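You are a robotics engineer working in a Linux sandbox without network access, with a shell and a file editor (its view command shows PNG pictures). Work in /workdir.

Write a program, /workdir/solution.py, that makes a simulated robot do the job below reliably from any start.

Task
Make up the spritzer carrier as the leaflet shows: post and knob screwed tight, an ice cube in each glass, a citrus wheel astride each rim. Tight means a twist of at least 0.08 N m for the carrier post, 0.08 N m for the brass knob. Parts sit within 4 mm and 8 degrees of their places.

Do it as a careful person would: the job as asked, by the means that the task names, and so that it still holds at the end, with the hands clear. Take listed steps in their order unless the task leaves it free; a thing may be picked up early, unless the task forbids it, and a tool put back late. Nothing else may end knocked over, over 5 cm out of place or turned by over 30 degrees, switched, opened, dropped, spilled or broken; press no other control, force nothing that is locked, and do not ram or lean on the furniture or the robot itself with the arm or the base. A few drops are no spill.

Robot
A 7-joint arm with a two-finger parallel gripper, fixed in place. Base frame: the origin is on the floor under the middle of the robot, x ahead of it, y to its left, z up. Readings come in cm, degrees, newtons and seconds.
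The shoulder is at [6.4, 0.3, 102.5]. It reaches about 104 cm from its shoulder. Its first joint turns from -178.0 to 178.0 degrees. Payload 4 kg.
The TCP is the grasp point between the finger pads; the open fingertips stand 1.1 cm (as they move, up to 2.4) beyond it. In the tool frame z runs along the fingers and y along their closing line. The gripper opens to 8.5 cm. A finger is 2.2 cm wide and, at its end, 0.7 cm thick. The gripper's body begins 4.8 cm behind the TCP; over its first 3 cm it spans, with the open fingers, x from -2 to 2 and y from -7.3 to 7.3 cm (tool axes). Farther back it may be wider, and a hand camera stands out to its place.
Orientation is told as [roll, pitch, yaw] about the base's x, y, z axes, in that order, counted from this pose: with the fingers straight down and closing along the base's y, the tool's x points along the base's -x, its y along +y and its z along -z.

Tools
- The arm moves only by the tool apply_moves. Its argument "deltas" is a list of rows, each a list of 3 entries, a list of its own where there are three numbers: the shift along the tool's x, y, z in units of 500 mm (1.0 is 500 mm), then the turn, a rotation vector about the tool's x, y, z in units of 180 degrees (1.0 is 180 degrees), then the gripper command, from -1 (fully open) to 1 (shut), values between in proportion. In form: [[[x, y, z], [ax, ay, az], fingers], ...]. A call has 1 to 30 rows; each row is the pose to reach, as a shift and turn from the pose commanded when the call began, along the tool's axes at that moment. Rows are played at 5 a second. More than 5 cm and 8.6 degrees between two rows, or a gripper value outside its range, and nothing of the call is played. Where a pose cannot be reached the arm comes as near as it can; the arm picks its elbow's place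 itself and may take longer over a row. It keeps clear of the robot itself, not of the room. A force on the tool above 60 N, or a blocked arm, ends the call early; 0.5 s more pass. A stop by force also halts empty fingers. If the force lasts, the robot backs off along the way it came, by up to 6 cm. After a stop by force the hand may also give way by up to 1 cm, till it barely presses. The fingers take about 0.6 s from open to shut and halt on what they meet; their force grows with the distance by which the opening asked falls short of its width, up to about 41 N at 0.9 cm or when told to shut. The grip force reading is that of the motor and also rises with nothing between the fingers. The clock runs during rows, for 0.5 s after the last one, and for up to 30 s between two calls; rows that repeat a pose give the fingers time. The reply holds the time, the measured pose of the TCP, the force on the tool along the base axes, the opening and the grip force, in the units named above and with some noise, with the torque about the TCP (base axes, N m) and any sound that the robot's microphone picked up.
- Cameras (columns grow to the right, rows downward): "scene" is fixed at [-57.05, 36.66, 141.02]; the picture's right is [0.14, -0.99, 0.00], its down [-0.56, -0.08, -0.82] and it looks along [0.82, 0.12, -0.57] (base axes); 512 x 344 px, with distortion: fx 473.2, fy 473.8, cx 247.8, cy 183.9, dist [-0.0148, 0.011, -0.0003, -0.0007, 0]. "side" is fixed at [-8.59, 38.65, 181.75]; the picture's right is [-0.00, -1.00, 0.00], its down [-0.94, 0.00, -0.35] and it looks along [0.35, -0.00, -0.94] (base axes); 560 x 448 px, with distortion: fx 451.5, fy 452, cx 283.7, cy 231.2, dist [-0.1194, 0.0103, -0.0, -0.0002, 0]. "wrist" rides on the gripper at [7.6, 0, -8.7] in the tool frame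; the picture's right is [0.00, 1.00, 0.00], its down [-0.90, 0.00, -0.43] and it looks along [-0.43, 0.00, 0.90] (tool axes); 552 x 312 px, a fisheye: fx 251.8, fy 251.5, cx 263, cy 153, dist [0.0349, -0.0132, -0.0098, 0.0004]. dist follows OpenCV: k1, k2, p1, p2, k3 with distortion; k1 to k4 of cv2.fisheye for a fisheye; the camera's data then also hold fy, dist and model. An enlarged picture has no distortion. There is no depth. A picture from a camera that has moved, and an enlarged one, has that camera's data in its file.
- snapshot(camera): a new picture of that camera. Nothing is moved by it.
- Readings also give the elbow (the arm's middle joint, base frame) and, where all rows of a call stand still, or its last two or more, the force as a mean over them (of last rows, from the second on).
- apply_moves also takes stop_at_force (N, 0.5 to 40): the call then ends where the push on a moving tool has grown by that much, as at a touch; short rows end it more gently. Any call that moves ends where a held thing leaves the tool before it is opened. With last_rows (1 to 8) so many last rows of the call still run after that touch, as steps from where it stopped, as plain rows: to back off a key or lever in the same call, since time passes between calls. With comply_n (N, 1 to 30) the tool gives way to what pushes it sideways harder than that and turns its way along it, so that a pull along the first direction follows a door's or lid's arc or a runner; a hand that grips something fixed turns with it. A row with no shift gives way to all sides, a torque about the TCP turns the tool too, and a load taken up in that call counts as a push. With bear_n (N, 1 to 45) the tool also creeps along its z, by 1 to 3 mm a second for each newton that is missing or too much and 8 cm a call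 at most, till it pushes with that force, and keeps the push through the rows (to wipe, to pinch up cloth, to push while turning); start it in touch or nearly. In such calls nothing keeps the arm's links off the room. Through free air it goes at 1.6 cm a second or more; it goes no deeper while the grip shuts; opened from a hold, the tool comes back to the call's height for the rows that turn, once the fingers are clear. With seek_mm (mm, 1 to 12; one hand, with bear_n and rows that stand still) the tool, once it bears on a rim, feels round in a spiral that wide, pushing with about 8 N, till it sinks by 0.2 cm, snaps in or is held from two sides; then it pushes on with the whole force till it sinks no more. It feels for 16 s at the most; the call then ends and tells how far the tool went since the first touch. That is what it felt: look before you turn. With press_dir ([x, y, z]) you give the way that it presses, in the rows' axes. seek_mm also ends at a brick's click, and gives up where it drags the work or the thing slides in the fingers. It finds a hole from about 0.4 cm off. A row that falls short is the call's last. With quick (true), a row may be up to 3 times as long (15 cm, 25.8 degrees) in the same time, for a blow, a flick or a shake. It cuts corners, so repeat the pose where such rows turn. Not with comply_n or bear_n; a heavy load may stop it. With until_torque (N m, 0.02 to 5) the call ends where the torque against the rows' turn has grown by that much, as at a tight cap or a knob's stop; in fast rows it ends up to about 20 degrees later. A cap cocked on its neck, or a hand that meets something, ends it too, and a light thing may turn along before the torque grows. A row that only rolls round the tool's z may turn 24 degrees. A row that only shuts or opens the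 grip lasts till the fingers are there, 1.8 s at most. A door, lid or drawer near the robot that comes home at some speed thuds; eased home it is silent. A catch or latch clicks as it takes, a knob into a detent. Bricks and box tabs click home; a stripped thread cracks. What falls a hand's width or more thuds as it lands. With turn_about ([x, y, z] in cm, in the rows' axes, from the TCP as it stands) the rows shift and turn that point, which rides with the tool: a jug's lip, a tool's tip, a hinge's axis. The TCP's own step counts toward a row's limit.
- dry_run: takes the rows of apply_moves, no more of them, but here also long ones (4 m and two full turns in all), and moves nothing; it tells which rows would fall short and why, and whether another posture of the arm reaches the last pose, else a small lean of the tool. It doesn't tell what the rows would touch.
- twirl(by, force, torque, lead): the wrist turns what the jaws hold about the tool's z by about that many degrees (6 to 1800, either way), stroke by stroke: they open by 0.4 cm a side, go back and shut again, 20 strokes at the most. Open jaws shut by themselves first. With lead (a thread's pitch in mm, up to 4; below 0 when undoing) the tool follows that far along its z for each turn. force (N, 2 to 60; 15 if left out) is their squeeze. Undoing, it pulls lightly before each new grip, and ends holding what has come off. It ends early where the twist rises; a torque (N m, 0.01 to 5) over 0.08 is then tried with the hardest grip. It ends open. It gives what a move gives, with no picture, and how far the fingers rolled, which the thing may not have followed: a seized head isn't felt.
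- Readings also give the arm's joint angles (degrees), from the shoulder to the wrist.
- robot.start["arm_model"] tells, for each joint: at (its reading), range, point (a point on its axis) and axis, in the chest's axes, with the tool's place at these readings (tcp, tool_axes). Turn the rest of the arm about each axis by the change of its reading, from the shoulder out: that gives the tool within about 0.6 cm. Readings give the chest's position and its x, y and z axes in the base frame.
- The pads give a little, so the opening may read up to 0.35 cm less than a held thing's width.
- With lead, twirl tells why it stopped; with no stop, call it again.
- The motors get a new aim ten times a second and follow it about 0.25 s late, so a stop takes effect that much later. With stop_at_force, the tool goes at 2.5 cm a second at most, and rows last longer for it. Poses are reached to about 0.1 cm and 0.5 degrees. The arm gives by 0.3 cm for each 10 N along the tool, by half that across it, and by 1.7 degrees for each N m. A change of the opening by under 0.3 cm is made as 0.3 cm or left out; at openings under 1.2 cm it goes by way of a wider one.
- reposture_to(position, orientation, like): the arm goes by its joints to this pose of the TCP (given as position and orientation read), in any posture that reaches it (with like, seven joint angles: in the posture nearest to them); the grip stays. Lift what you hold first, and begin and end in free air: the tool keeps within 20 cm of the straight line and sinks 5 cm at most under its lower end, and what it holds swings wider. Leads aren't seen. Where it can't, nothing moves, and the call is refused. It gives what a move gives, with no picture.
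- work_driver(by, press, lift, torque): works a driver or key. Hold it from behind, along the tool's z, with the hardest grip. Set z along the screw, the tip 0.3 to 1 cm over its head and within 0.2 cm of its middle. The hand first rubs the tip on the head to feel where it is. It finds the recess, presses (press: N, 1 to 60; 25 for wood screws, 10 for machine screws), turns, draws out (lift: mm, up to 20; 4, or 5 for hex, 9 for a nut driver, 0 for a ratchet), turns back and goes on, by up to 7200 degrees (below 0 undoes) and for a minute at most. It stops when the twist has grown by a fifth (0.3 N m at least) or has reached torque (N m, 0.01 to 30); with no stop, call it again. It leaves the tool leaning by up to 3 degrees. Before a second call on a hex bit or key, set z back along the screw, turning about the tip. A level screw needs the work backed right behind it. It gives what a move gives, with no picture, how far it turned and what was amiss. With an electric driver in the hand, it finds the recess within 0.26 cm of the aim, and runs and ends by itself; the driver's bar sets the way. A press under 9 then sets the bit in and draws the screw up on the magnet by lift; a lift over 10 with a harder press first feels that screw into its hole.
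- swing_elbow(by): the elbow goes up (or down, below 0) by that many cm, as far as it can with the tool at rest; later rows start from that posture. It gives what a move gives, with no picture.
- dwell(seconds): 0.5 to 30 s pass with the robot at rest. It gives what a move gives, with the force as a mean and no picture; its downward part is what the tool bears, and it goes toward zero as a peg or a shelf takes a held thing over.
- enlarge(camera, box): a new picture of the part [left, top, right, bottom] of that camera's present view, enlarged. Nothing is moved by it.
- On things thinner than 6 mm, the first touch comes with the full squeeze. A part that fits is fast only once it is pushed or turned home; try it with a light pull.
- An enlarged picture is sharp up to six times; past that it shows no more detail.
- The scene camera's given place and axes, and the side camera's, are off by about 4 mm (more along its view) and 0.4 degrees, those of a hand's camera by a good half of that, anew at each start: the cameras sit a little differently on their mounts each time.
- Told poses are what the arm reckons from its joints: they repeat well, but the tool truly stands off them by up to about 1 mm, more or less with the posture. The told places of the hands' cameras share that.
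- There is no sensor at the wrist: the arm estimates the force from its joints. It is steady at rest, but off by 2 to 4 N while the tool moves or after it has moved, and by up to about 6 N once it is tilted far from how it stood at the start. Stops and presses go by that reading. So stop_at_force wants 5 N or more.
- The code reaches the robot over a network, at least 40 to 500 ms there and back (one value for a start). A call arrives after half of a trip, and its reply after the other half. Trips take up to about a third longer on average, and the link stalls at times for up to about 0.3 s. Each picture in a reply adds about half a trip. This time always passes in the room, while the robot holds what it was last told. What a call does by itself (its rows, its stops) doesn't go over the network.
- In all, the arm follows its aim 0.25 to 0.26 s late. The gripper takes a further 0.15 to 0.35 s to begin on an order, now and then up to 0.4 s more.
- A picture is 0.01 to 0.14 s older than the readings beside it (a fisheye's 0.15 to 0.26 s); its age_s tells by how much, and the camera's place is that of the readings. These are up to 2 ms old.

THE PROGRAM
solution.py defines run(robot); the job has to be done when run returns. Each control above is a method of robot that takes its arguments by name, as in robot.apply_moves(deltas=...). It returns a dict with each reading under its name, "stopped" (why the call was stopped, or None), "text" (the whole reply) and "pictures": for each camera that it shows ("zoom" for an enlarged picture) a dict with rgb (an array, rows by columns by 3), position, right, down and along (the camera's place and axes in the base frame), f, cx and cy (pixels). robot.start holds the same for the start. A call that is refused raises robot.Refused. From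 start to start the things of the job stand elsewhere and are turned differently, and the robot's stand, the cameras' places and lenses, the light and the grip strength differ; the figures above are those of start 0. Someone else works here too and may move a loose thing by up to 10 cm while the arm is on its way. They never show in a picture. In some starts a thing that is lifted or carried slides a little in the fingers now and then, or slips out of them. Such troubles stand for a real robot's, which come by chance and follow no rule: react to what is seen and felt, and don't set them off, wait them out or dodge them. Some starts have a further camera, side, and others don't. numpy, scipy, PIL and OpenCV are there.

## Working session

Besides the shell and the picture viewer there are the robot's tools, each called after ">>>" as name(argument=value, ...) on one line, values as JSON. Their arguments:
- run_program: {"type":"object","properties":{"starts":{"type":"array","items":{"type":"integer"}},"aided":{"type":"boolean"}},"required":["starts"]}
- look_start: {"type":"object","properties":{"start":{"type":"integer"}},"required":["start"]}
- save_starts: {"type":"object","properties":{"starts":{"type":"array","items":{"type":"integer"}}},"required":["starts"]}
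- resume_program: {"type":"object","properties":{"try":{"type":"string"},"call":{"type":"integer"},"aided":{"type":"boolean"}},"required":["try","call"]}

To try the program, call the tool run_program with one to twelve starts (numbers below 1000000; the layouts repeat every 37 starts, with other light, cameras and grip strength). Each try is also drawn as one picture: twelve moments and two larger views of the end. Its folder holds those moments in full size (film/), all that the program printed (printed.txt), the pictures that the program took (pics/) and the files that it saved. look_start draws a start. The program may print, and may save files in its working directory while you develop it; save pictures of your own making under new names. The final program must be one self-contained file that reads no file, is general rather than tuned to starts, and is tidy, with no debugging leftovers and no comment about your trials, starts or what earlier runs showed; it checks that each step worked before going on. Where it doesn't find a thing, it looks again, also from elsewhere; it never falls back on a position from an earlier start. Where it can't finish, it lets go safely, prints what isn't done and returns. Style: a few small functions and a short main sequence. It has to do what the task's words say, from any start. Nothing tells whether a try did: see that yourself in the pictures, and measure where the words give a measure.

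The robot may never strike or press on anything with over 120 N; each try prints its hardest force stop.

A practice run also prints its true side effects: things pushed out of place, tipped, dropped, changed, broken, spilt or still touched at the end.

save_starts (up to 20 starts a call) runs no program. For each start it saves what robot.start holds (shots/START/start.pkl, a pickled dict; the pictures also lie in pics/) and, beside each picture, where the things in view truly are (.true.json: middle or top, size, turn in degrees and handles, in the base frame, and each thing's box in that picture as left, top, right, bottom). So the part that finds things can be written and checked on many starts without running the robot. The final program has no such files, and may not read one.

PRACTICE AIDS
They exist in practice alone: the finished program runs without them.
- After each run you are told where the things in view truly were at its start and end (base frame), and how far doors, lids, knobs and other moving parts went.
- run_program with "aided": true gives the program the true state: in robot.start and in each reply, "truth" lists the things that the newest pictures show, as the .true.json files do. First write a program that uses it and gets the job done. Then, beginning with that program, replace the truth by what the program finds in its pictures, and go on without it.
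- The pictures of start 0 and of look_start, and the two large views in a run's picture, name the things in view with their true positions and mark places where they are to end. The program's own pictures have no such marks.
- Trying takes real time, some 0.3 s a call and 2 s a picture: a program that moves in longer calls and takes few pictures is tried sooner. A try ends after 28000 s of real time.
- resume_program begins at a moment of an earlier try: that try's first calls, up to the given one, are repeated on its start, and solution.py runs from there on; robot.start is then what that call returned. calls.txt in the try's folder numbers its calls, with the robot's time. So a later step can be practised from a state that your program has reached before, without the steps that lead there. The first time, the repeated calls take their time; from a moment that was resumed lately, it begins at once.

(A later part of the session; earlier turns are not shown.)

```bash
cd /workdir && cat src/f_scene.py src/g_job.py tmp/dev.py
```

```text
# ---------------------------------------------------------------- what is where

class Thing:
    def __init__(self, kind, pose, flavour=None):
        self.kind, self.pose, self.flavour = kind, pose, flavour

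    @property
    def points(self):
        return apply(self.pose, np.vstack(SHAPES[self.kind]))

    @property
    def middle(self):
        return self.points.mean(axis=0)


class Place:
    """Where the leaflet puts a thing, in the carrier's frame."""

    def __init__(self, kind, offset, flavour=None):
        self.kind, self.offset, self.flavour, self.filled = kind, offset, flavour, False

    @property
    def name(self):
        return f"{self.flavour or ''} {self.kind}".strip()


def leaflet_places():
    """Limes go on one diagonal and lemons on the other, each pointing to its corner of the carrier."""
    places = [Place("post", shift(z=DECK)), Place("knob", shift(z=DECK + POST_HEIGHT))]
    for k, pocket in enumerate(POCKETS):
        glass = shift(*pocket, POCKET_FLOOR)
        astride = turn("z", bearing(pocket)) @ shift(RIM_RADIUS, 0, GLASS_HEIGHT - WHEEL_SLOT)
        places += [Place("glass", glass), Place("cube", glass @ shift(z=GLASS_FLOOR)),
                   Place("wheel", glass @ astride, ("lime", "lemon")[k % 2])]
    return places


SURVEY = [(0, 42, 0), (-30, 42, 0), (-30, 62, 20), (-8, 62, 20), (14, 62, 20), (36, 62, 20), (30, 42, 0)]
WIDER_SURVEY = [(48, 52, 10), (24, 66, 25), (3, 52, 10), (-20, 66, 25), (-45, 52, 10)]
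SURVEY_HEIGHT = TABLE + 36
SURE = 0.3


class Scene:
    """Finds the things with the hand's camera and keeps track of them."""

    def __init__(self, arm):
        self.arm, self.cast, self.mount = arm, None, None
        self.carrier, self.loose, self.standing, self.area = None, [], [], None
        self.places = leaflet_places()
        overview = arm.robot.start["pictures"]["scene"]
        position, along = np.array(overview["position"]), np.array(overview["along"])
        self.azimuth = bearing(position + along * (TABLE - position[2]) / along[2] - arm.shoulder)

    def ahead(self, distance, aside=0.0, height=TABLE):
        return np.r_[self.arm.shoulder[:2], height] + distance * heading(self.azimuth + aside)

    def target(self, place):
        return self.carrier.pose @ place.offset

    def placed(self):
        return [Thing(place.kind, self.target(place)) for place in self.places if place.filled]

    def space(self, ignore=lambda thing: False):
        things = [self.carrier] + self.placed() + self.loose + self.standing
        return Space(self.arm, [thing for thing in things if not ignore(thing)])

    def view(self, picture, screens=()):
        mount = np.eye(4) if self.mount is None else self.mount
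        return View(picture, self.cast, mount, picture["fingers"] + list(screens))

    def look(self, points=None, screens=()):
        return self.view(self.arm.picture(points), screens)

    def tour(self, stations):
        """Wide pictures from above the table, each station as (turn aside, distance, lean)."""
        arm, pictures = self.arm, []
        arm.follow(arm.column(arm.aim, SURVEY_HEIGHT - arm.aim[2, 3]))
        for aside, distance, lean in stations:
            pose = shift(*self.ahead(distance, aside, SURVEY_HEIGHT)) @ hand(self.azimuth + aside, lean)
            if not pictures:
                arm.reposture(pose)
            arm.follow(arm.between(arm.aim, pose))
            pictures.append(arm.picture())
        return pictures

    def survey(self):
        """Look over the whole table, and again from elsewhere if something is missing."""
        pictures = []
        for stations in (SURVEY, WIDER_SURVEY):
            pictures += self.tour(stations)
            self.cast = colour_cast(pictures) if self.cast is None else self.cast
            if self.find_carrier(pictures) and self.find_parts([self.view(picture) for picture in pictures]):
                break
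        if self.carrier is None:
            raise Trouble("the carrier was not found")

    def find_carrier(self, pictures):
        views = [self.view(picture) for picture in pictures]
        found = search(LOOKS["carrier"], views, self.ahead(52), 45, 3)
        if not found or found[0][1] < 0.2:
            return False
        if self.carrier is None:
            self.carrier, self.standing = Thing("carrier", found[0][0]), [self.find_leaflet(views)]
            self.calibrate(views)
        else:
            self.shift_carrier(found[0][0])
        return True

    def shift_carrier(self, pose):
        """Take a new pose of the carrier, keeping its pockets' identity."""
        quarters = round(wrap(bearing(self.carrier.pose[:, 0]) - bearing(pose[:, 0])) / 90)
        self.carrier.pose = pose @ turn("z", 90 * quarters)

    def find_leaflet(self, views):
        look = LOOKS["leaflet"]._replace(yaws=self.azimuth - 90 + np.arange(-32, 33, 4))
        found = [fit(look.outlines, views, pose, FLAT, 5.0) for pose, _ in search(look, views, self.ahead(72), 22, 6)]
        if not found:
            raise Trouble("the leaflet was not found")
        return Thing("leaflet", max(found, key=lambda item: item[1])[0])

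    def calibrate(self, views):
        """Look at the carrier from four sides, to fit both its pose and the camera's true mount."""
        centre, close = self.carrier.pose[:3, 3], []
        for side in (135, 45, -45, -135):
            pose = shift(*centre[:2], TABLE + 23) @ hand(bearing(centre - self.arm.shoulder) + side)
            self.arm.travel(self.arm.lifted(pose, 0), self.space())
            close.append(self.look(self.carrier.points))
        self.carrier.pose, _ = fit(LOOKS["carrier"].outlines, close + views, self.carrier.pose, FLAT + (0.25,) * 6, 0.8)
        self.mount = close[0].mount
        grid = apply(self.carrier.pose, level_grid((0, 0), 9, DECK, 0.2))
        along_y, along_x = np.gradient(ndimage.gaussian_filter(seen_from_above(close, "light", grid)[0], 2))
        if np.median(abs(along_x)) > np.median(abs(along_y)):
            self.carrier.pose = self.carrier.pose @ turn("z", 90)

    def find_parts(self, views):
        """Find the things that are still to be placed; tells whether all of them were seen."""
        leaflet, self.loose = self.standing[0], []
        wanted = [place.kind for place in self.places if not place.filled]
        for kind in ("post", "glass", "cube", "wheel", "knob"):
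            taken = KDTree(np.vstack([apply(thing.pose, SKINS[thing.kind])[:, :2]
                                      for thing in [self.carrier, leaflet] + self.loose]))
            things = [Thing(kind, pose) for pose, share in search(LOOKS[kind], views, self.ahead(52), 55, 12) if share > SURE]
            self.loose += [thing for thing in things if taken.query(thing.middle[:2])[0] > 1.2][:wanted.count(kind)]
        for thing in self.loose:
            if thing.kind == "wheel":
                top = apply(thing.pose, [[[0, 0, 2.38]]])
                thing.flavour = "lime" if seen_from_above(views, "red", top)[0].mean() < -0.15 else "lemon"
        if self.area is None:
            self.standing += [Thing(support, thing.pose) for thing in self.loose
                              for kind, support in (("wheel", "rack"), ("cube", "dish")) if thing.kind == kind]
            self.area = np.vstack([thing.middle for thing in self.loose] + [self.carrier.points, leaflet.points[:4]])
        return len(self.loose) == len(wanted)

    def sight(self, thing):
        """Measure a loose thing anew from where the hand is; returns how far it lay from the place expected."""
        around = thing.middle + rings((np.ptp(thing.points[:, :2], axis=0).max() / 2 + 2.5, 0))
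        found = search(LOOKS[thing.kind], [self.look(np.vstack([thing.points, around]))], thing.middle, 2.0, 1)
        if not found or found[0][1] < SURE:
            raise Trouble(f"the {thing.kind} is no longer where it was")
        before, thing.pose = thing.pose, closest_spin(thing.kind, found[0][0], thing.pose)
        return norm(before[:3, 3] - thing.pose[:3, 3])

    def sight_carrier(self, screens):
        """Check the carrier's pose from where the hand is, and follow it if it has shifted."""
        view = self.look(self.carrier.points, screens)
        pose, share = fit(LOOKS["carrier"].outlines, [view], self.carrier.pose, (0.3, 0.3, 0, 0, 0, 1.5), 0.8)
        if share < SURE:
            raise Trouble("the carrier is no longer where it was")
        self.carrier.pose = pose


def closest_spin(kind, pose, like):
    """The pose, turned about the thing's axis without making a difference, that is closest to another."""
    spin = bearing((inv(pose) @ like)[:, 0])
    return pose @ turn("z", spin if SYMMETRY[kind] < 90 else round(spin / SYMMETRY[kind]) * SYMMETRY[kind])


# ---------------------------------------------------------------- the job

ICE_SQUEEZE, THREAD_LEAD, TIGHT = 0.25, 1.25, 0.2
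# How far above its place a thing is first met or let go, and how far above that it is lined up.
ENTRY = {"post": CARRIER_STUD, "knob": POST_STUD, "glass": DECK - POCKET_FLOOR, "cube": 7.6, "wheel": 3.1}
CUBE_FALL = GLASS_HEIGHT - GLASS_FLOOR - 2.3
STUDS = {"post": rings((0.36, DECK), (0.36, DECK + CARRIER_STUD)),
         "knob": rings((0.36, DECK + POST_HEIGHT), (0.36, DECK + POST_HEIGHT + POST_STUD))}


class Job:
    def __init__(self, robot):
        self.arm = Arm(robot)
        self.scene = Scene(self.arm)
        self.held, self.grasp, self.in_hand = None, None, None

    # -- choosing

    def goal(self, place):
        """The pose in which the thing is let go."""
        return raised(self.scene.target(place), CUBE_FALL * (place.kind == "cube"))

    def space_for(self, thing, place):
        """The obstacles to a thing's move: all but the thing, what it rests on and the glass that takes it."""
        support = {"cube": "dish", "wheel": "rack"}.get(thing.kind)
        goal = self.goal(place)[:2, 3]
        return self.scene.space(lambda other: other is thing or other.kind == support
                                or (support and other.kind == "glass" and norm(other.pose[:2, 3] - goal) < 4))

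    def choose(self, place):
        """The loose thing that is easiest to bring to the place, and the plan for it."""
        things = [thing for thing in self.scene.loose if (thing.kind, thing.flavour) == (place.kind, place.flavour)]
        if not things:
            raise Trouble(f"no {place.name} was found")
        best = NO_PLAN, None
        for thing in sorted(things, key=lambda thing: abs(norm(thing.middle - self.arm.shoulder) - 55)):
            plan = plan_move(self.space_for(thing, place), thing.kind, thing.pose, self.goal(place), self.scene.area)
            best = min(best, (plan, thing), key=lambda item: item[0].cost)
            if plan.cost < 0.5:
                break
        if best[1] is None:
            raise Trouble(f"the {place.name} is out of reach")
        return best

    # -- taking

    def take(self, thing, plan):
        arm, grasp = self.arm, plan.grasp
        thing.pose, arm.gap = plan.source, OPEN
        arm.travel(thing.pose @ grasp.tool @ shift(z=-STAND_OFF), self.scene.space())
        if self.scene.sight(thing) > 0.8:
            raise Trouble(f"the {thing.kind} has been moved")
        arm.gap = grasp.loose
        arm.move(thing.pose @ grasp.tool @ shift(z=-STAND_OFF + 1.5))
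        if arm.feel(thing.pose @ grasp.tool) > 0.4:
            raise Trouble(f"something is in the way of the {thing.kind}")
        self.held, self.grasp, self.in_hand = thing, grasp, inv(arm.at) @ thing.pose
        self.in_hand[1, 3] = 0
        arm.grip(grasp.width - ICE_SQUEEZE if thing.kind == "cube" else 0)
        self.scene.loose.remove(thing)
        arm.load = apply(self.in_hand, SKINS[thing.kind])
        self.check_grip()
        arm.follow([arm.lifted(arm.aim, h) for h in np.arange(0.5, 5, 0.75)])
        self.check_grip()

    def check_grip(self):
        if not -0.45 < self.arm.reply["finger_gap"] - self.grasp.width < 0.3:
            raise Trouble(f"the {self.held.kind} is not in the fingers")

    def measure_held(self, view):
        """See how the thing lies in the fingers now."""
        arm, kind = self.arm, self.held.kind
        pivot = arm.at @ shift(z=finger_tip(self.grasp.width) - self.grasp.bite)
        spread = (0.2, 0.03, 0.2, 0.2, {"post": 2.0, "glass": 1.0}.get(kind, 0.3), 0.2)
        pose, share = fit(LOOKS[kind].outlines, [view], arm.at @ self.in_hand, spread, 0.6, pivot)
        if share < SURE:
            raise Trouble(f"the {kind} has slid in the fingers")
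        self.in_hand = inv(arm.at) @ pose

    # -- putting down

    def tool_for(self, pose):
        return pose @ inv(self.in_hand)

    def held_parts(self):
        return [apply(self.arm.at @ self.in_hand, part) for part in SHAPES[self.held.kind]]

    def let_go(self, gap=None):
        self.arm.grip(gap or self.grasp.loose)
        self.held, self.arm.load = None, None

    def withdraw(self):
        self.arm.follow([self.arm.lifted(self.arm.aim, h) for h in (0.5, 1.5, 3, 5, 7, 9)])

    def set_aside(self, pose):
        """Put the held thing down on the table."""
        arm, thing = self.arm, self.held
        arm.travel(arm.lifted(self.tool_for(pose), 4), self.scene.space())
        self.check_grip()
        self.measure_held(self.look_at_held())
        if arm.feel(self.tool_for(raised(pose, -0.15)), 0.3) > 0.8:
            raise Trouble(f"the {thing.kind} met something on its way down")
        self.let_go()
        thing.pose = pose
        self.scene.loose.append(thing)
        self.withdraw()

    def look_at_held(self):
        return self.scene.look(np.vstack(self.held_parts()))

    def line_up(self, place, spin):
        """Bring the held thing just over its place, by what the camera sees of both."""
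        arm, scene, kind = self.arm, self.scene, place.kind
        over = lambda height: self.tool_for(raised(scene.target(place) @ spin, ENTRY[kind] + height))
        arm.travel(over(2.5), scene.space())
        self.check_grip()
        scene.sight_carrier(self.held_parts())
        if kind in STUDS:
            view = scene.look(np.vstack(self.held_parts() + [apply(scene.carrier.pose, STUDS[kind])]))
            self.measure_held(view)
            pose, share = fit([Outline([STUDS[kind]], "yellow", 0.6)], [view], scene.carrier.pose, (0.1, 0.1, 0, 0, 0, 0), 0.3)
            if share > SURE:
                scene.carrier.pose = pose
        else:
            self.measure_held(self.look_at_held())
        arm.move(over(0.6), 1.0)

    def lower(self, place, spin, depth):
        """Lower the held thing till it rests; returns its height over its place."""
        target = self.scene.target(place) @ spin
        self.arm.feel(self.tool_for(raised(target, depth)), 0.2)
        return (self.arm.at @ self.in_hand)[2, 3] - target[2, 3]

    def put(self, place, spin):
        """Put the held thing into its place."""
        arm, kind = self.arm, place.kind
        depth, seated = {"post": (0.1, 0.85), "knob": (0.5, 1.3), "glass": (-0.2, 0.6),
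                         "cube": (CUBE_FALL, CUBE_FALL + 0.5), "wheel": (0.05, 0.6)}[kind]
        for _ in range(3):
            self.line_up(place, spin)
            if self.lower(place, spin, depth) < seated:
                break
        else:
            raise Trouble(f"the {kind} does not go into its place")
        if kind == "knob":
            self.start_thread()
            self.tighten()
        self.let_go({"post": POST_FROM_ABOVE.loose, "cube": 3.15}.get(kind))
        self.withdraw()
        if kind == "post":
            self.screw_post(place)
        place.filled = True

    # -- screwing

    def start_thread(self):
        arm = self.arm
        room = min(arm.reply["joint angles"][6] + 160, 300)
        arm.play([arm.aim @ turn("z", angle) for angle in np.arange(0, room, 15)], bear_n=5)

    def tighten(self):
        for _ in range(6):
            self.arm.note(self.arm.robot.twirl(by=720, force=30, torque=TIGHT, lead=THREAD_LEAD))
            self.arm.gap = self.arm.reply["finger_gap"]
            if "rose to the torque" in (self.arm.reply["stopped"] or ""):
                return
        raise Trouble("the thread does not get tight")

    def screw_post(self, place):
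        arm, post = self.arm, Thing("post", raised(self.scene.target(place), 0.4))
        _, pose = best_spin(self.scene.space(), "post", post.pose, POST_FROM_ABOVE)
        self.scene.standing.append(post)
        arm.travel(raised(pose @ POST_FROM_ABOVE.tool, 6), self.scene.space())
        self.scene.standing.remove(post)
        if arm.feel(pose @ POST_FROM_ABOVE.tool) > 0.4:
            raise Trouble("the post does not stand on its stud")
        self.tighten()
        self.let_go(POST_FROM_ABOVE.loose)
        self.withdraw()

    # -- one step

    def fill(self, place):
        for _ in range(3):
            plan, thing = self.choose(place)
            spin = inv(self.goal(place)) @ plan.target
            self.take(thing, plan)
            if norm(spin[:3, 3]) < 0.01:
                return self.put(place, spin)
            self.set_aside(plan.target)
        raise Trouble(f"the {place.name} could not be brought within reach")

    def next_place(self):
        """The leaflet's order; within a step the far side of the carrier comes first."""
        order = list(ENTRY)
        return min((place for place in self.scene.places if not place.filled), default=None,
                   key=lambda place: (order.index(place.kind), -norm(self.scene.target(place)[:3, 3] - self.arm.shoulder)))


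def run(robot):
    job = Job(robot)
    job.scene.survey()
    while place := job.next_place():
        job.fill(place)
    job.scene.tour(SURVEY[:1])
# development wrapper: logs calls, fits and truth; appended after the program
import sys,pickle,time,traceback
np.set_printoptions(precision=2,suppress=True,linewidth=200,sign=' ')
_run=run; REC=[]; DEPTH=[0]; LAST={}
def P(*a): print(' '*DEPTH[0]+' '.join(str(x) for x in a))
def fmt(p): return '(%.2f %.2f %.2f|%.1f t%.1f)'%(*p[:3,3],bearing(p[:,0]) if abs(p[2,2])>.7 else bearing(p[:,2]),angle_between(p[:3,2],UP))
KNOWN=('time','position','orientation','wrist_force','mean force','torque','finger_gap','grasp_force','joint angles','elbow','chest position','chest axes',"joints allow a turn about the tool's z of")
class Proxy:
    def __init__(s,r): s._r=r; s.start=r.start; s.Refused=r.Refused; s.n=0
    def __getattr__(s,name):
        f=getattr(s._r,name)
        def call(**kw):
            r=f(**kw); s.n+=1
            if name=='enlarge':
                LAST['truth']=r.get('truth'); P('#%d pic%d'%(s.n,len(REC)),kw['box'])
                z=dict(r['pictures']['zoom']); z['rgb']=cv2.imencode('.png',z['rgb'])[1]
                REC.append(dict(z,tool=JOB.arm.at,gap=JOB.arm.reply['finger_gap'],truth=r.get('truth'),where=[f.name for f in traceback.extract_stack()[:-1] if f.name not in('w','call')][-6:],
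                    held=JOB.held and (JOB.held.kind,JOB.in_hand.copy(),tuple(JOB.grasp)),carrier=JOB.scene.carrier and JOB.scene.carrier.pose.copy(),mount=JOB.scene.mount,cast=JOB.scene.cast,filled=[p.filled for p in JOB.scene.places]))
            else:
                extra=[l[:110] for l in r['text'].split('\n') if l.split(':')[0] not in KNOWN and l.strip()]
                P('#%d'%s.n,name[:7],len(kw.get('deltas',[])) or '',{k:v for k,v in kw.items() if k not in('deltas','position','orientation','like')} or '','t',r.get('time'),r.get('position'),'F',r.get('wrist_force'),'gap',r.get('finger_gap'),r.get('grasp_force'),'q',[round(q) for q in r.get('joint angles',[])],extra or '')
            return r
        return call
def logged(owner,name,before=None,after=None):
    f=getattr(owner,name) if owner else globals()[name]
    def w(*a,**k):
        if before: P(name,before(*a,**k))
        DEPTH[0]+=bool(before)
        try: r=f(*a,**k)
        except Trouble as e:
            if not getattr(e,'told',0): P('TROUBLE in',name,e); e.told=1
            raise
        finally: DEPTH[0]-=bool(before)
        if after and (t:=after(r,*a,**k)): P('->',name,t)
        return r
    setattr(owner,name,w) if owner else globals().__setitem__(name,w)
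def true_of(kind,xyz):
    ts=[t for t in LAST.get('truth') or [] if kind in t['name'].split()[-1]]
    if not ts: return ''
    t=min(ts,key=lambda t:norm(np.array(t['centre'])-xyz)); return 'TRUE %s y%s t%s z%s'%(t['centre'],t['yaw'],t['tilt'],t['foot_top_z'])
_search=search
def search(*a,**k):
    LAST['quiet']=1
    try: r=_search(*a,**k)
    finally: LAST['quiet']=0
    P('search',[k for k,l in LOOKS.items() if l.outlines is a[0].outlines],' '.join('%.0f,%.0f:%.2f'%(*p[:2,3],q) for p,q in r[:8])); return r
logged(None,'fit',after=lambda r,o,v,p,*a,**k: None if LAST.get('quiet') else '%s q%.2f moved %s'%(fmt(r[0]),r[1],np.r_[r[0][:3,3]-p[:3,3],difference(p,r[0])[3:]]))
logged(Scene,'survey',lambda s:'',lambda r,s:'mount %s carrier %s '%(difference(np.eye(4),s.mount),fmt(s.carrier.pose))+' '.join((t.flavour or t.kind)+fmt(t.pose) for t in s.loose+s.standing[:1]))
logged(Scene,'sight',after=lambda r,s,t,*a:'%s %s'%(t.middle,true_of(t.kind,t.middle)))
logged(Scene,'sight_carrier',after=lambda r,s,*a:true_of('carrier',s.carrier.middle))
logged(Job,'fill',lambda s,p:'==== %s %s'%(p.name,fmt(s.scene.target(p))))
logged(Job,'take',lambda s,t,p:'%s %s cost %.1f %s'%(t.kind,fmt(t.pose),p.cost,tuple(p.grasp)))
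logged(Job,'measure_held',after=lambda r,s,*a:'%s vs plan %s %s'%(Thing(s.held.kind,s.arm.at@s.in_hand).middle,difference(np.eye(4),s.in_hand@s.grasp.tool),true_of(s.held.kind,s.arm.at[:3,3])))
logged(Job,'lower',after=lambda r,*a:'%.2f'%r)
for n in ('put','set_aside','tighten','screw_post','line_up','start_thread','recover','inspect','make_room'):
    if hasattr(Job,n): logged(Job,n,lambda *a,**k:'')
_init=Job.__init__
def _i(s,r):
    global JOB; JOB=s; _init(s,r)
Job.__init__=_i
def run(robot):
    out=sys.stdout; sys.stdout=open('log.txt','w',buffering=1); t=time.time(); msg=''
    try: _run(Proxy(robot))
    except Exception: traceback.print_exc(file=sys.stdout); msg=traceback.format_exc().strip().split('\n')[-1]
    pickle.dump(REC,open('rec.pkl','wb')); print('real',time.time()-t); sys.stdout=out
    print(sum(p.filled for p in JOB.scene.places),'filled',int(time.time()-t),'s',msg,[l.strip()[:90] for l in open('log.txt') if 'TROUBLE' in l])
```

>>> run_program(starts=[0], aided=true)

```text
start 0: the program ran to its end; ended at 504 s after 99 calls; force stops 0; side effects: none; picture: runs/012_start0/film.png
truly, at the start (base frame, cm): spritzer carrier middle [23.4, 37.8, 76.0], turned -133.0 degrees; spritzer glass middle [-5.1, 58.3, 78.2], turned -19.0 degrees; berry ice cube middle [31.4, 22.4, 75.9], turned -46.0 degrees; lime wheel middle [51.7, 37.3, 76.9], turned 28.0 degrees; spritzer glass middle [8.3, 77.5, 78.2], turned -112.0 degrees; berry ice cube middle [36.0, 18.6, 75.9], turned -42.0 degrees; lemon wheel middle [54.1, 32.6, 76.9], turned 28.0 degrees; spritzer glass middle [15.5, 52.7, 78.2], turned 99.0 degrees; berry ice cube middle [35.2, 27.0, 75.9], turned -38.0 degrees; lime wheel middle [56.5, 28.0, 76.9], turned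 28.0 degrees; spritzer glass middle [8.4, 59.4, 78.2], turned -35.0 degrees; berry ice cube middle [39.8, 23.2, 75.9], turned -34.0 degrees; lemon wheel middle [59.0, 23.4, 76.9], turned 28.0 degrees; carrier post middle [35.7, 51.1, 75.4], turned 129.0 degrees; brass knob middle [21.5, 63.2, 75.6], turned -137.0 degrees; ice dish middle [35.6, 22.8, 74.6], turned -40.0 degrees
truly, at the end (base frame, cm): spritzer carrier middle [23.4, 37.7, 76.0], turned -138.0 degrees; spritzer glass middle [-5.1, 58.3, 78.2], turned -19.0 degrees; berry ice cube middle [31.4, 22.4, 75.9], turned -46.0 degrees; lime wheel middle [51.7, 37.3, 76.9], turned 28.0 degrees; spritzer glass middle [8.3, 77.5, 78.2], turned -112.0 degrees; berry ice cube middle [36.0, 18.6, 75.9], turned -42.0 degrees; lemon wheel middle [54.1, 32.6, 76.9], turned 28.0 degrees; spritzer glass middle [23.7, 45.3, 79.4], turned -128.0 degrees; berry ice cube middle [35.2, 27.0, 75.9], turned -38.0 degrees; lime wheel middle [56.5, 28.0, 76.9], turned 28.0 degrees; spritzer glass middle [8.2, 60.2, 78.3], turned -33.0 degrees; berry ice cube middle [39.8, 23.2, 75.9], turned -34.0 degrees; lemon wheel middle [59.0, 23.4, 76.9], turned 28.0 degrees; carrier post middle [23.4, 37.7, 83.6], turned -66.0 degrees; brass knob middle [23.4, 37.7, 91.0], turned 24.0 degrees; freezer stick middle [-9.6, 83.8, 76.4], turned -45.0 degrees
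3 filled 183 s <run_path>.Trouble: stopped in row 7: the held thing left the tool; the commanded pose is now the measured one ['TROUBLE in take stopped in row 7: the held thing left the tool; the commanded pose is now ']
```

```bash
cd /workdir && cat runs/012_start0/log.txt | cut -c1-330
```

```text
survey 
 #1 apply_m 4  t 1.5 [47.83, -2.56, 110.04] F [-1.2, 1.8, 0.4] gap 8.52 0.0 q [127, -42, 82, 81, 43, 102, 143] 
 #2 repostu   t 9.8 [29.32, 34.86, 110.0] F [-0.3, 0.8, 1.0] gap 8.52 0.1 q [57, 14, 1, 80, 0, 86, 0] 
 #3 apply_m 2  t 11.0 [29.32, 34.86, 110.02] F [-0.3, 0.8, 1.0] gap 8.52 0.0 q [57, 14, 1, 80, 0, 86, 0] 
 #4 pic0 [115, 0, 408, 249]
 #5 apply_m 7  t 13.8 [43.72, 18.51, 110.02] F [-0.8, 0.7, 1.3] gap 8.52 0.1 q [36, 14, 13, 80, -3, 86, 4] 
 #6 pic1 [115, 0, 408, 249]
 #7 apply_m 7  t 16.5 [61.61, 27.42, 109.95] F [-2.0, 0.5, 0.4] gap 8.52 0.0 q [32, 28, 12, 62, -7, 70, 5] 
 #8 pic2 [115, 0, 408, 249]
 #9 apply_m 7  t 19.2 [47.31, 46.3, 109.98] F [-0.5, -0.5, -1.3] gap 8.52 0.1 q [50, 28, 4, 62, -2, 70, 2] 
 #10 pic3 [115, 0, 408, 249]
 #11 apply_m 7  t 22.1 [27.0, 58.35, 109.98] F [-0.6, 2.7, 0.1] gap 8.52 0.1 q [68, 29, -3, 62, 2, 70, -1] 
 #12 pic4 [115, 0, 408, 249]
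 #13 apply_m 7  t 24.9 [3.58, 61.96, 110.0] F [-0.8, 0.9, -0.5] gap 8.52 0.1 q [88, 29, -9, 62, 6, 70, -4] 
 #14 pic5 [115, 0, 408, 249]
 #15 apply_m 7  t 27.8 [8.83, 41.91, 109.93] F [-1.0, 0.8, -0.4] gap 8.52 0.0 q [79, 15, -9, 80, 2, 86, -2] 
 #16 pic6 [115, 0, 408, 249]
 search ['carrier'] 23,38:0.88 31,46:0.35 29,33:0.18
 search ['leaflet'] 43,55:0.79 34,64:0.35 54,45:0.30 51,74:0.22 34,45:0.11 60,65:0.08
 -> fit (43.35 54.97 74.00|-44.5 t0.0) q0.79 moved [ 0.   -0.    0.    0.    0.   -0.01]
 -> fit (35.55 62.67 74.00|-44.3 t0.0) q0.53 moved [ 1.46 -1.47  0.    0.    0.   -0.13]
 -> fit (54.70 43.78 74.00|-43.7 t0.0) q0.22 moved [ 1.11 -1.2   0.    0.    0.    1.41]
 -> fit (50.70 74.22 74.00|-44.7 t0.0) q0.21 moved [ 0.07  0.06  0.    0.    0.   -0.35]
 -> fit (34.64 44.54 74.00|-49.3 t0.0) q0.06 moved [ 0.33 -0.19  0.    0.    0.   -2.66]
 -> fit (61.66 61.76 74.00|-46.7 t0.0) q0.21 moved [ 2.   -3.72  0.    0.    0.    2.1 ]
 #17 apply_m 17  t 33.5 [23.35, 38.1, 96.99] F [0.0, 1.8, -0.3] gap 8.52 0.1 q [49, 21, -23, 97, 9, 64, 126] 
 #18 apply_m 2  t 34.7 [23.35, 38.1, 96.95] F [-0.3, 2.2, -0.2] gap 8.52 0.0 q [49, 21, -23, 97, 9, 63, 126] 
 #19 pic7 [144, 0, 373, 229]
 #20 apply_m 13  t 38.7 [23.33, 38.17, 96.94] F [-0.9, 1.0, -0.3] gap 8.52 0.0 q [62, 20, -4, 97, 1, 63, 44] 
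 #21 apply_m 2  t 39.9 [23.38, 38.12, 96.95] F [-0.6, 1.0, -0.1] gap 8.52 0.0 q [62, 20, -4, 98, 1, 63, 44] 
 #22 pic8 [144, 0, 373, 228]
 #23 apply_m 13  t 43.9 [23.35, 38.05, 97.02] F [-0.1, 0.6, 0.4] gap 8.52 0.0 q [76, 19, 14, 98, -5, 63, -40] 
 #24 apply_m 2  t 45.1 [23.37, 38.05, 97.01] F [0.0, 0.6, 0.4] gap 8.52 0.0 q [76, 19, 14, 98, -5, 63, -40] 
 #25 pic9 [144, 0, 372, 228]
 #26 apply_m 13  t 49.2 [23.32, 38.16, 96.98] F [-1.5, -0.5, 0.6] gap 8.52 0.2 q [90, 21, 33, 99, -12, 64, -122] 
 #27 repostu   t 51.7 [23.34, 38.08, 97.02] F [-0.7, 0.4, 0.8] gap 8.52 0.0 q [67, 19, 2, 98, -1, 63, -134] 
 #28 apply_m 2  t 52.9 [23.34, 38.08, 96.99] F [-0.8, 0.3, 0.6] gap 8.52 0.0 q [67, 19, 2, 98, -1, 63, -134] 
 #29 pic10 [144, 0, 373, 228]
 -> fit (23.40 37.71 74.00|46.6 t0.0) q0.99 moved [ 0.08 -0.39  0.    0.    0.   -0.11]
 search ['post'] 40,46:0.98 85,22:0.34 22,62:0.22 40,48:0.21 33,55:0.21 21,62:0.18 67,65:0.15 60,23:0.14
 search ['glass'] 16,53:0.97 -5,58:0.97 8,77:0.95 8,59:0.95 61,77:0.30 64,69:0.24 58,78:0.23 62,72:0.23
 search ['cube'] 35,27:0.96 40,23:0.93 31,22:0.91 36,19:0.89 44,62:0.20 30,25:0.18 64,54:0.17 65,81:0.12
 search ['wheel'] 59,23:0.89 52,37:0.78 54,33:0.70 56,28:0.70 85,21:0.44 61,24:0.36 65,65:0.32 57,22:0.30
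 search ['knob'] 21,63:0.83 56,63:0.30 40,46:0.29 65,65:0.28 57,27:0.25 52,37:0.24 55,32:0.20 32,54:0.12
-> survey mount [ 0.27 -0.05  0.01 -0.42  0.02 -0.09] carrier (23.40 37.71 74.00|46.6 t0.0) post(40.02 45.82 75.55|129.4 t91.2) glass(15.55 52.59 74.00|0.0 t0.0) glass(-5.01 58.17 74.00|0.0 t0.0) glass(8.29 77.41 74.00|0.0 t0.0) glass(8.49 59.29 74.00|0.0 t0.0) cube(35.27 26.99 74.50|52.4 t0.0) cube(39.88 23.15 74.50|56.2 t0.0) 
fill ==== post (23.40 37.71 76.80|46.6 t0.0)
 take post (40.02 45.82 75.55|129.4 t91.2) cost 2.3 (6.5, 0.5, 1.76, 2.8600000000000003, -60, 0)
  #30 apply_m 8  t 60.1 [32.25, 55.14, 97.11] F [-1.9, 0.8, 0.6] gap 8.52 0.0 q [78, 65, 7, 19, 20, 113, -119] 
  #31 apply_m 6  t 62.0 [32.28, 55.2, 84.7] F [-0.8, -0.2, -0.2] gap 8.52 0.2 q [78, 68, 7, 36, 19, 95, -126] 
  #32 pic11 [157, 38, 367, 249]
  search ['post'] 40,46:0.97
  -> sight [ 35.56  51.31  75.4 ] TRUE [35.7, 51.1, 75.4] y129.0 t91 z[73.8, 77.0]
  #33 apply_m 2  t 64.4 [32.78, 54.71, 83.44] F [0.1, -0.4, 1.5] gap 2.84 0.2 q [78, 68, 7, 38, 19, 93, -127] 
  #34 apply_m 15 {'stop_at_force': 6} t 68.2 [35.32, 51.71, 77.07] F [-1.7, 0.2, 1.2] gap 2.84 0.1 q [76, 68, 8, 49, 19, 81, -129] 
  #35 apply_m 5  t 70.4 [35.31, 51.72, 77.09] F [-1.5, 0.6, 1.5] gap 1.8 40.5 q [76, 68, 8, 49, 19, 81, -129] 
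  #36 apply_m 7  t 72.7 [35.24, 51.71, 81.29] F [-0.8, 0.2, -0.4] gap 1.8 40.8 q [76, 65, 6, 48, 20, 85, -128] 
 put 
  line_up 
   #37 apply_m 26  t 78.8 [24.14, 36.16, 102.87] F [-0.2, 2.3, -1.5] gap 1.8 41.0 q [4, 19, -22, 123, -63, 63, -45] 
   #38 apply_m 7  t 81.0 [24.07, 36.28, 87.89] F [0.7, 2.3, -1.8] gap 1.8 40.9 q [5, 44, -23, 129, -76, 46, -14] 
   #39 pic12 [100, 0, 400, 300]
   -> fit (23.30 37.71 74.00|46.6 t0.0) q0.91 moved [-0.1  -0.    0.    0.    0.    0.04]
   -> sight_carrier TRUE [23.4, 37.8, 76.0] y-133.0 t0 z[74.0, 78.0]
   #40 pic13 [113, 12, 413, 312]
   -> fit (23.27 37.99 80.42|-63.3 t0.8) q0.61 moved [-0.05  0.18 -0.04  0.09  0.68 -0.  ]
   -> measure_held [ 23.29  37.88  87.44] vs plan [-0.03 -0.02  0.13  0.12 -0.61 -0.05] TRUE [23.4, 37.8, 87.2] y-62.0 t1 z[80.5, 94.0]
   -> fit (23.33 37.70 74.00|46.6 t0.0) q0.81 moved [ 0.03 -0.01  0.    0.    0.   -0.  ]
   #41 apply_m 3  t 83.5 [24.06, 36.06, 86.05] F [0.8, 2.9, -2.4] gap 1.8 40.8 q [6, 46, -22, 130, -77, 45, -12] 
  #42 apply_m 9 {'stop_at_force': 6} t 86.4 [24.11, 36.12, 84.64] F [1.0, 2.9, -0.8] gap 1.8 40.6 q [6, 49, -22, 129, -78, 44, -8] ['stopped in row 9: the force on the tool changed by as much as was asked; the commanded pose now lies on the ro']
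  #43 apply_m 2 {'stop_at_force': 6} t 87.6 [24.11, 36.11, 84.64] F [1.2, 2.3, 4.0] gap 1.8 41.4 q [6, 49, -22, 129, -78, 44, -8] 
  -> lower 0.34
  #44 apply_m 5  t 90.2 [24.11, 36.11, 84.64] F [0.9, 2.8, -0.9] gap 4.56 0.0 q [6, 49, -22, 129, -78, 44, -8] 
  #45 apply_m 7  t 92.5 [24.1, 36.15, 93.4] F [1.0, 1.3, -2.0] gap 4.56 0.0 q [5, 33, -23, 128, -70, 51, -27] 
  screw_post 
   #46 apply_m 21  t 97.6 [23.26, 37.73, 97.61] F [-0.6, 0.3, -0.6] gap 4.56 0.0 q [45, 21, -28, 97, 11, 65, -30] 
   #47 repostu   t 99.9 [23.3, 37.69, 97.66] F [-0.5, 1.2, 0.0] gap 4.56 0.0 q [63, 18, -3, 98, 1, 64, -20] 
   #48 apply_m 3  t 101.3 [23.32, 37.67, 94.86] F [-1.2, 0.8, 0.7] gap 4.56 0.1 q [64, 20, -1, 101, 0, 59, -19] 
   #49 apply_m 12 {'stop_at_force': 6} t 104.5 [23.32, 37.68, 88.88] F [-0.8, 0.3, 0.4] gap 4.56 0.2 q [64, 25, -2, 106, 1, 49, -19] 
   tighten 
    #50 twirl  {'by': 720, 'force': 30, 'torque': 0.2, 'lead': 1.25} t 155.8 [23.38, 37.66, 88.68] F [0.1, 0.9, 0.4] gap 3.84 0.1 q [94, 29, 42, 107, -24, 53, -175] ['fingers rolled: 720.0', 'strokes: 5']
    #51 twirl  {'by': 720, 'force': 30, 'torque': 0.2, 'lead': 1.25} t 205.8 [23.43, 37.65, 88.7] F [-0.1, 1.5, -0.2] gap 3.88 0.1 q [61, 26, -6, 106, 4, 49, -33] ['fingers rolled: 361.0', 'strokes: 5', 'stopped: the twist at the wrist rose to the torque asked for']
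   #52 apply_m 5  t 208.1 [23.43, 37.65, 88.7] F [-0.1, 1.5, -0.2] gap 4.56 0.0 q [61, 26, -6, 106, 4, 49, -33] 
   #53 apply_m 7  t 210.3 [23.42, 37.67, 97.76] F [0.1, -0.1, -0.6] gap 4.56 0.1 q [60, 19, -7, 97, 3, 64, -32] 
fill ==== knob (23.33 37.70 89.30|46.6 t0.0)
 take knob (21.44 63.20 74.00|0.0 t0.0) cost 0.1 (2.2, 0.9, 3.74, 5.6, 0, 0.0)
  #54 apply_m 8  t 213.5 [21.44, 63.16, 96.53] F [-0.4, 1.3, -0.2] gap 8.52 0.0 q [76, 53, 1, 37, -1, 90, -76] 
  #55 apply_m 5  t 215.3 [21.42, 63.19, 86.54] F [0.8, 0.7, -0.1] gap 8.52 0.0 q [77, 56, 1, 50, -1, 74, -76] 
  #56 pic14 [200, 68, 325, 193]
  search ['knob'] 22,63:0.87
  -> sight [ 21.51  63.18  76.04] TRUE [21.5, 63.2, 75.6] y-137.0 t0 z[74.0, 77.3]
  #57 apply_m 2  t 217.6 [21.61, 63.19, 85.08] F [-0.8, 0.3, 0.2] gap 5.64 0.1 q [76, 57, 1, 51, -1, 72, -76] 
  #58 apply_m 16 {'stop_at_force': 6} t 221.6 [21.55, 63.18, 77.5] F [-0.5, 2.3, -0.2] gap 5.64 0.1 q [76, 62, 1, 55, -1, 64, -76] 
  #59 apply_m 5  t 223.8 [21.55, 63.21, 77.56] F [-0.4, 2.2, 0.0] gap 3.81 41.1 q [76, 62, 1, 55, -1, 64, -76] 
  #60 apply_m 7  t 226.1 [21.56, 63.18, 81.86] F [0.0, 1.0, -0.5] gap 3.81 41.0 q [76, 58, 1, 53, -1, 68, -76] 
 put 
  line_up 
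   #61 apply_m 30  t 233.0 [23.49, 39.0, 99.27] F [-1.5, 2.3, -0.1] gap 3.81 40.4 q [40, 23, -37, 93, 15, 69, 80] 
   #62 apply_m 1  t 234.0 [23.33, 37.74, 99.04] F [-1.0, 1.4, -0.9] gap 3.81 41.1 q [37, 22, -39, 95, 15, 68, 86] 
   #63 repostu   t 236.7 [23.28, 37.7, 98.99] F [-0.3, 1.0, -1.6] gap 3.81 41.3 q [64, 18, -1, 96, 0, 66, 101] 
   #64 apply_m 2  t 238.0 [23.25, 37.7, 96.32] F [-0.8, -0.1, 0.2] gap 3.81 40.1 q [64, 19, -1, 100, 1, 61, 101] 
   #65 pic15 [147, 0, 384, 236]
   -> fit (23.46 37.59 74.00|45.6 t0.0) q0.95 moved [ 0.13 -0.11  0.    0.    0.   -1.02]
   -> sight_carrier TRUE [23.4, 37.7, 76.0] y-135.0 t0 z[74.0, 78.0]
   #66 pic16 [209, 140, 317, 248]
   -> fit (23.37 37.71 92.77|166.8 t0.2) q0.81 moved [ 0.07  0.01 -0.05 -0.01 -0.08  0.  ]
   -> measure_held [ 23.37  37.71  94.82] vs plan [-0.11  0.03 -0.03  0.09  0.18 -0.1 ] TRUE [23.3, 37.7, 94.4] y30.0 t0 z[92.7, 96.1]
   -> fit (23.40 37.64 74.00|45.6 t0.0) q0.60 moved [-0.06  0.05  0.    0.    0.    0.  ]
   #67 apply_m 3  t 240.6 [23.25, 37.64, 94.44] F [-0.6, 1.2, 0.2] gap 3.81 41.4 q [64, 20, -1, 102, 1, 58, 99] 
  #68 apply_m 6 {'stop_at_force': 6} t 242.9 [23.32, 37.65, 93.67] F [0.5, 0.4, 0.8] gap 3.81 40.7 q [66, 21, 0, 102, 0, 57, 100] ['stopped in row 6: the force on the tool changed by as much as was asked; the commanded pose now lies on the ro']
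  #69 apply_m 2 {'stop_at_force': 6} t 244.4 [23.32, 37.65, 93.67] F [0.2, 0.4, 0.7] gap 3.81 41.1 q [66, 21, 0, 102, 0, 57, 100] ['stopped in row 2: the force on the tool changed by as much as was asked; the commanded pose now lies on the ro']
  -> lower 0.82
  start_thread 
   #70 apply_m 18 {'bear_n': 5} t 252.0 [23.38, 37.59, 93.59] F [1.4, -1.7, 6.2] gap 3.81 40.5 q [99, 26, 48, 104, -21, 60, -133] 
  tighten 
   #71 twirl  {'by': 720, 'force': 30, 'torque': 0.2, 'lead': 1.25} t 318.4 [23.41, 37.61, 93.44] F [0.2, 0.9, 0.8] gap 5.56 0.0 q [66, 22, 2, 102, -1, 57, -134] ['fingers rolled: 700.0', 'strokes: 5']
   #72 twirl  {'by': 720, 'force': 30, 'torque': 0.2, 'lead': 1.25} t 381.0 [23.4, 37.64, 93.22] F [-0.1, 0.8, 0.7] gap 5.56 0.0 q [68, 21, 5, 102, -3, 57, -132] ['fingers rolled: 720.0', 'strokes: 5']
   #73 twirl  {'by': 720, 'force': 30, 'torque': 0.2, 'lead': 1.25} t 437.4 [23.44, 37.67, 93.21] F [-0.6, 0.4, 0.1] gap 5.64 0.1 q [51, 23, -18, 101, 8, 57, -37] ['fingers rolled: 465.0', 'strokes: 5', 'stopped: the twist at the wrist rose to the torque asked for']
  #74 apply_m 5  t 439.2 [23.44, 37.67, 93.21] F [-0.6, 0.4, 0.1] gap 5.64 0.1 q [51, 23, -18, 101, 8, 57, -37] 
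  #75 apply_m 7  t 441.4 [23.46, 37.64, 102.26] F [-0.8, 1.2, -1.2] gap 5.64 0.0 q [50, 18, -19, 91, 5, 73, -35] 
fill ==== glass (23.32 45.27 75.20|45.6 t0.0)
 take glass (15.55 52.59 74.00|0.0 t0.0) cost 0.5 (7.1, 1.4, 5.8, 7.6, 0, 0.0)
  #76 apply_m 6  t 446.6 [15.48, 52.6, 96.62] F [-0.9, 0.4, 0.3] gap 8.52 0.0 q [73, 35, -11, 74, 7, 72, -85] 
  #77 apply_m 4  t 448.3 [15.51, 52.57, 90.63] F [-1.7, 1.1, 0.6] gap 8.52 0.1 q [73, 38, -11, 80, 7, 63, -85] 
  #78 pic17 [192, 53, 332, 192]
  search ['glass'] 16,53:0.93
  -> sight [ 15.52  52.61  78.25] TRUE [15.5, 52.7, 78.2] y99.0 t0 z[74.0, 82.5]
  #79 apply_m 2  t 450.1 [15.53, 52.59, 89.11] F [-1.4, 1.1, 0.1] gap 7.63 0.1 q [74, 39, -11, 81, 8, 61, -85] 
  #80 apply_m 15 {'stop_at_force': 6} t 453.9 [15.52, 52.63, 81.61] F [-1.2, 0.5, 0.9] gap 7.6 0.0 q [74, 45, -9, 85, 8, 51, -86] 
  #81 apply_m 5  t 456.2 [15.53, 52.63, 81.63] F [-1.1, 1.0, 1.3] gap 5.71 40.9 q [74, 45, -9, 85, 8, 51, -86] 
  #82 apply_m 7  t 458.5 [15.52, 52.63, 85.9] F [-1.1, 1.0, -0.3] gap 5.71 40.5 q [74, 41, -10, 83, 8, 56, -86] 
 put 
  line_up 
   #83 apply_m 27  t 464.7 [23.3, 45.18, 103.05] F [-0.2, 0.5, -0.8] gap 5.71 40.3 q [44, 31, -43, 77, 21, 80, 50] 
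   #84 repostu   t 467.7 [23.33, 45.26, 103.06] F [-0.4, 1.3, -2.2] gap 5.71 40.2 q [70, 25, 1, 77, 0, 78, 68] 
   #85 apply_m 8  t 470.1 [23.33, 45.23, 86.89] F [-0.6, 0.4, -1.2] gap 5.71 40.9 q [69, 34, 1, 94, -1, 52, 67] 
   #86 pic18 [81, 44, 331, 293]
   -> fit (23.42 37.60 74.00|42.4 t0.0) q0.97 moved [ 0.02 -0.04  0.    0.    0.   -3.23]
   -> sight_carrier TRUE [23.4, 37.7, 76.0] y-138.0 t0 z[74.0, 78.0]
   #87 pic19 [171, 100, 355, 283]
   -> fit (23.44 45.16 79.22|135.4 t0.1) q0.90 moved [ 0.12 -0.07 -0.06 -0.    0.04  0.  ]
   -> measure_held [ 23.45  45.17  83.47] vs plan [-0.12  0.04  0.04  0.1  -0.04  0.2 ] TRUE [23.4, 45.2, 83.5] y-125.0 t0 z[79.3, 87.8]
   #88 apply_m 3  t 472.7 [23.71, 45.3, 85.07] F [-0.8, 1.3, -2.0] gap 5.71 40.5 q [69, 36, 1, 95, -1, 49, 65] 
  #89 apply_m 12 {'stop_at_force': 6} t 475.9 [23.66, 45.29, 82.88] F [-0.7, 0.8, 2.6] gap 5.71 40.5 q [69, 38, 1, 96, -1, 46, 65] 
  -> lower 0.01
  #90 apply_m 5  t 478.9 [23.66, 45.28, 82.89] F [-0.4, 0.8, 0.3] gap 7.63 0.2 q [69, 38, 1, 96, -1, 46, 65] 
  #91 apply_m 7  t 481.2 [23.6, 45.31, 91.74] F [-1.6, 0.6, 0.2] gap 7.63 0.1 q [69, 31, 0, 90, 0, 60, 64] 
fill ==== glass (31.04 37.25 75.20|42.4 t0.0)
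 take glass (8.49 59.29 74.00|0.0 t0.0) cost 0.5 (7.1, 1.4, 5.8, 7.6, 0, 0.0)
  #92 apply_m 21  t 488.3 [8.48, 59.31, 96.43] F [0.1, 0.2, 1.2] gap 8.52 0.1 q [101, 44, 31, 59, -21, 81, -75] 
  #93 repostu   t 490.6 [8.54, 59.29, 96.67] F [-0.4, 0.8, 1.2] gap 8.52 0.0 q [87, 42, 0, 58, 0, 79, -87] 
  #94 apply_m 4  t 492.2 [8.52, 59.27, 90.62] F [-0.3, 0.8, 0.7] gap 8.52 0.0 q [87, 45, 0, 65, 0, 70, -87] 
  #95 pic20 [193, 53, 332, 192]
  search ['glass'] 8,59:0.93
  -> sight [  8.45  59.3   78.25] TRUE [8.4, 59.4, 78.2] y-35.0 t0 z[74.0, 82.5]
  #96 apply_m 2  t 494.7 [8.41, 59.3, 89.18] F [-0.5, 0.1, 1.1] gap 7.63 0.1 q [88, 46, 0, 66, 0, 68, -87] 
  #97 apply_m 16 {'stop_at_force': 6} t 498.7 [8.42, 59.29, 81.56] F [-0.5, -0.6, 0.5] gap 7.63 0.2 q [88, 51, 0, 71, 0, 58, -87] 
  #98 apply_m 5  t 501.2 [8.49, 59.31, 81.59] F [-0.5, -0.2, 0.0] gap 5.68 40.3 q [88, 51, 0, 71, 0, 58, -87] 
  #99 apply_m 7  t 503.6 [8.48, 59.34, 85.87] F [-0.2, 0.1, 0.7] gap 4.64 0.0 q [88, 48, 0, 69, 0, 64, -87] ['stopped in row 7: the held thing left the tool; the commanded pose is now the measured one']
  TROUBLE in take stopped in row 7: the held thing left the tool; the commanded pose is now the measured one
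Traceback (most recent call last):
  File "solution.py", line 1135, in run
    try: _run(Proxy(robot))
         ~~~~^^^^^^^^^^^^^^
  File "solution.py", line 1071, in run
    job.fill(place)
    ~~~~~~~~^^^^^^^
  File "solution.py", line 1101, in w
    try: r=f(*a,**k)
           ~^^^^^^^^
  File "solution.py", line 1054, in fill
    self.take(thing, plan)
    ~~~~~~~~~^^^^^^^^^^^^^
  File "solution.py", line 1101, in w
    try: r=f(*a,**k)
           ~^^^^^^^^
  File "solution.py", line 930, in take
    arm.follow([arm.lifted(arm.aim, h) for h in np.arange(0.5, 5, 0.75)])
    ~~~~~~~~~~^^^^^^^^^^^^^^^^^^^^^^^^^^^^^^^^^^^^^^^^^^^^^^^^^^^^^^^^^^^
  File "solution.py", line 640, in follow
    raise Trouble(stopped or "the arm fell short")
<run_path>.Trouble: stopped in row 7: the held thing left the tool; the commanded pose is now the measured one
real 183.03667545318604
```

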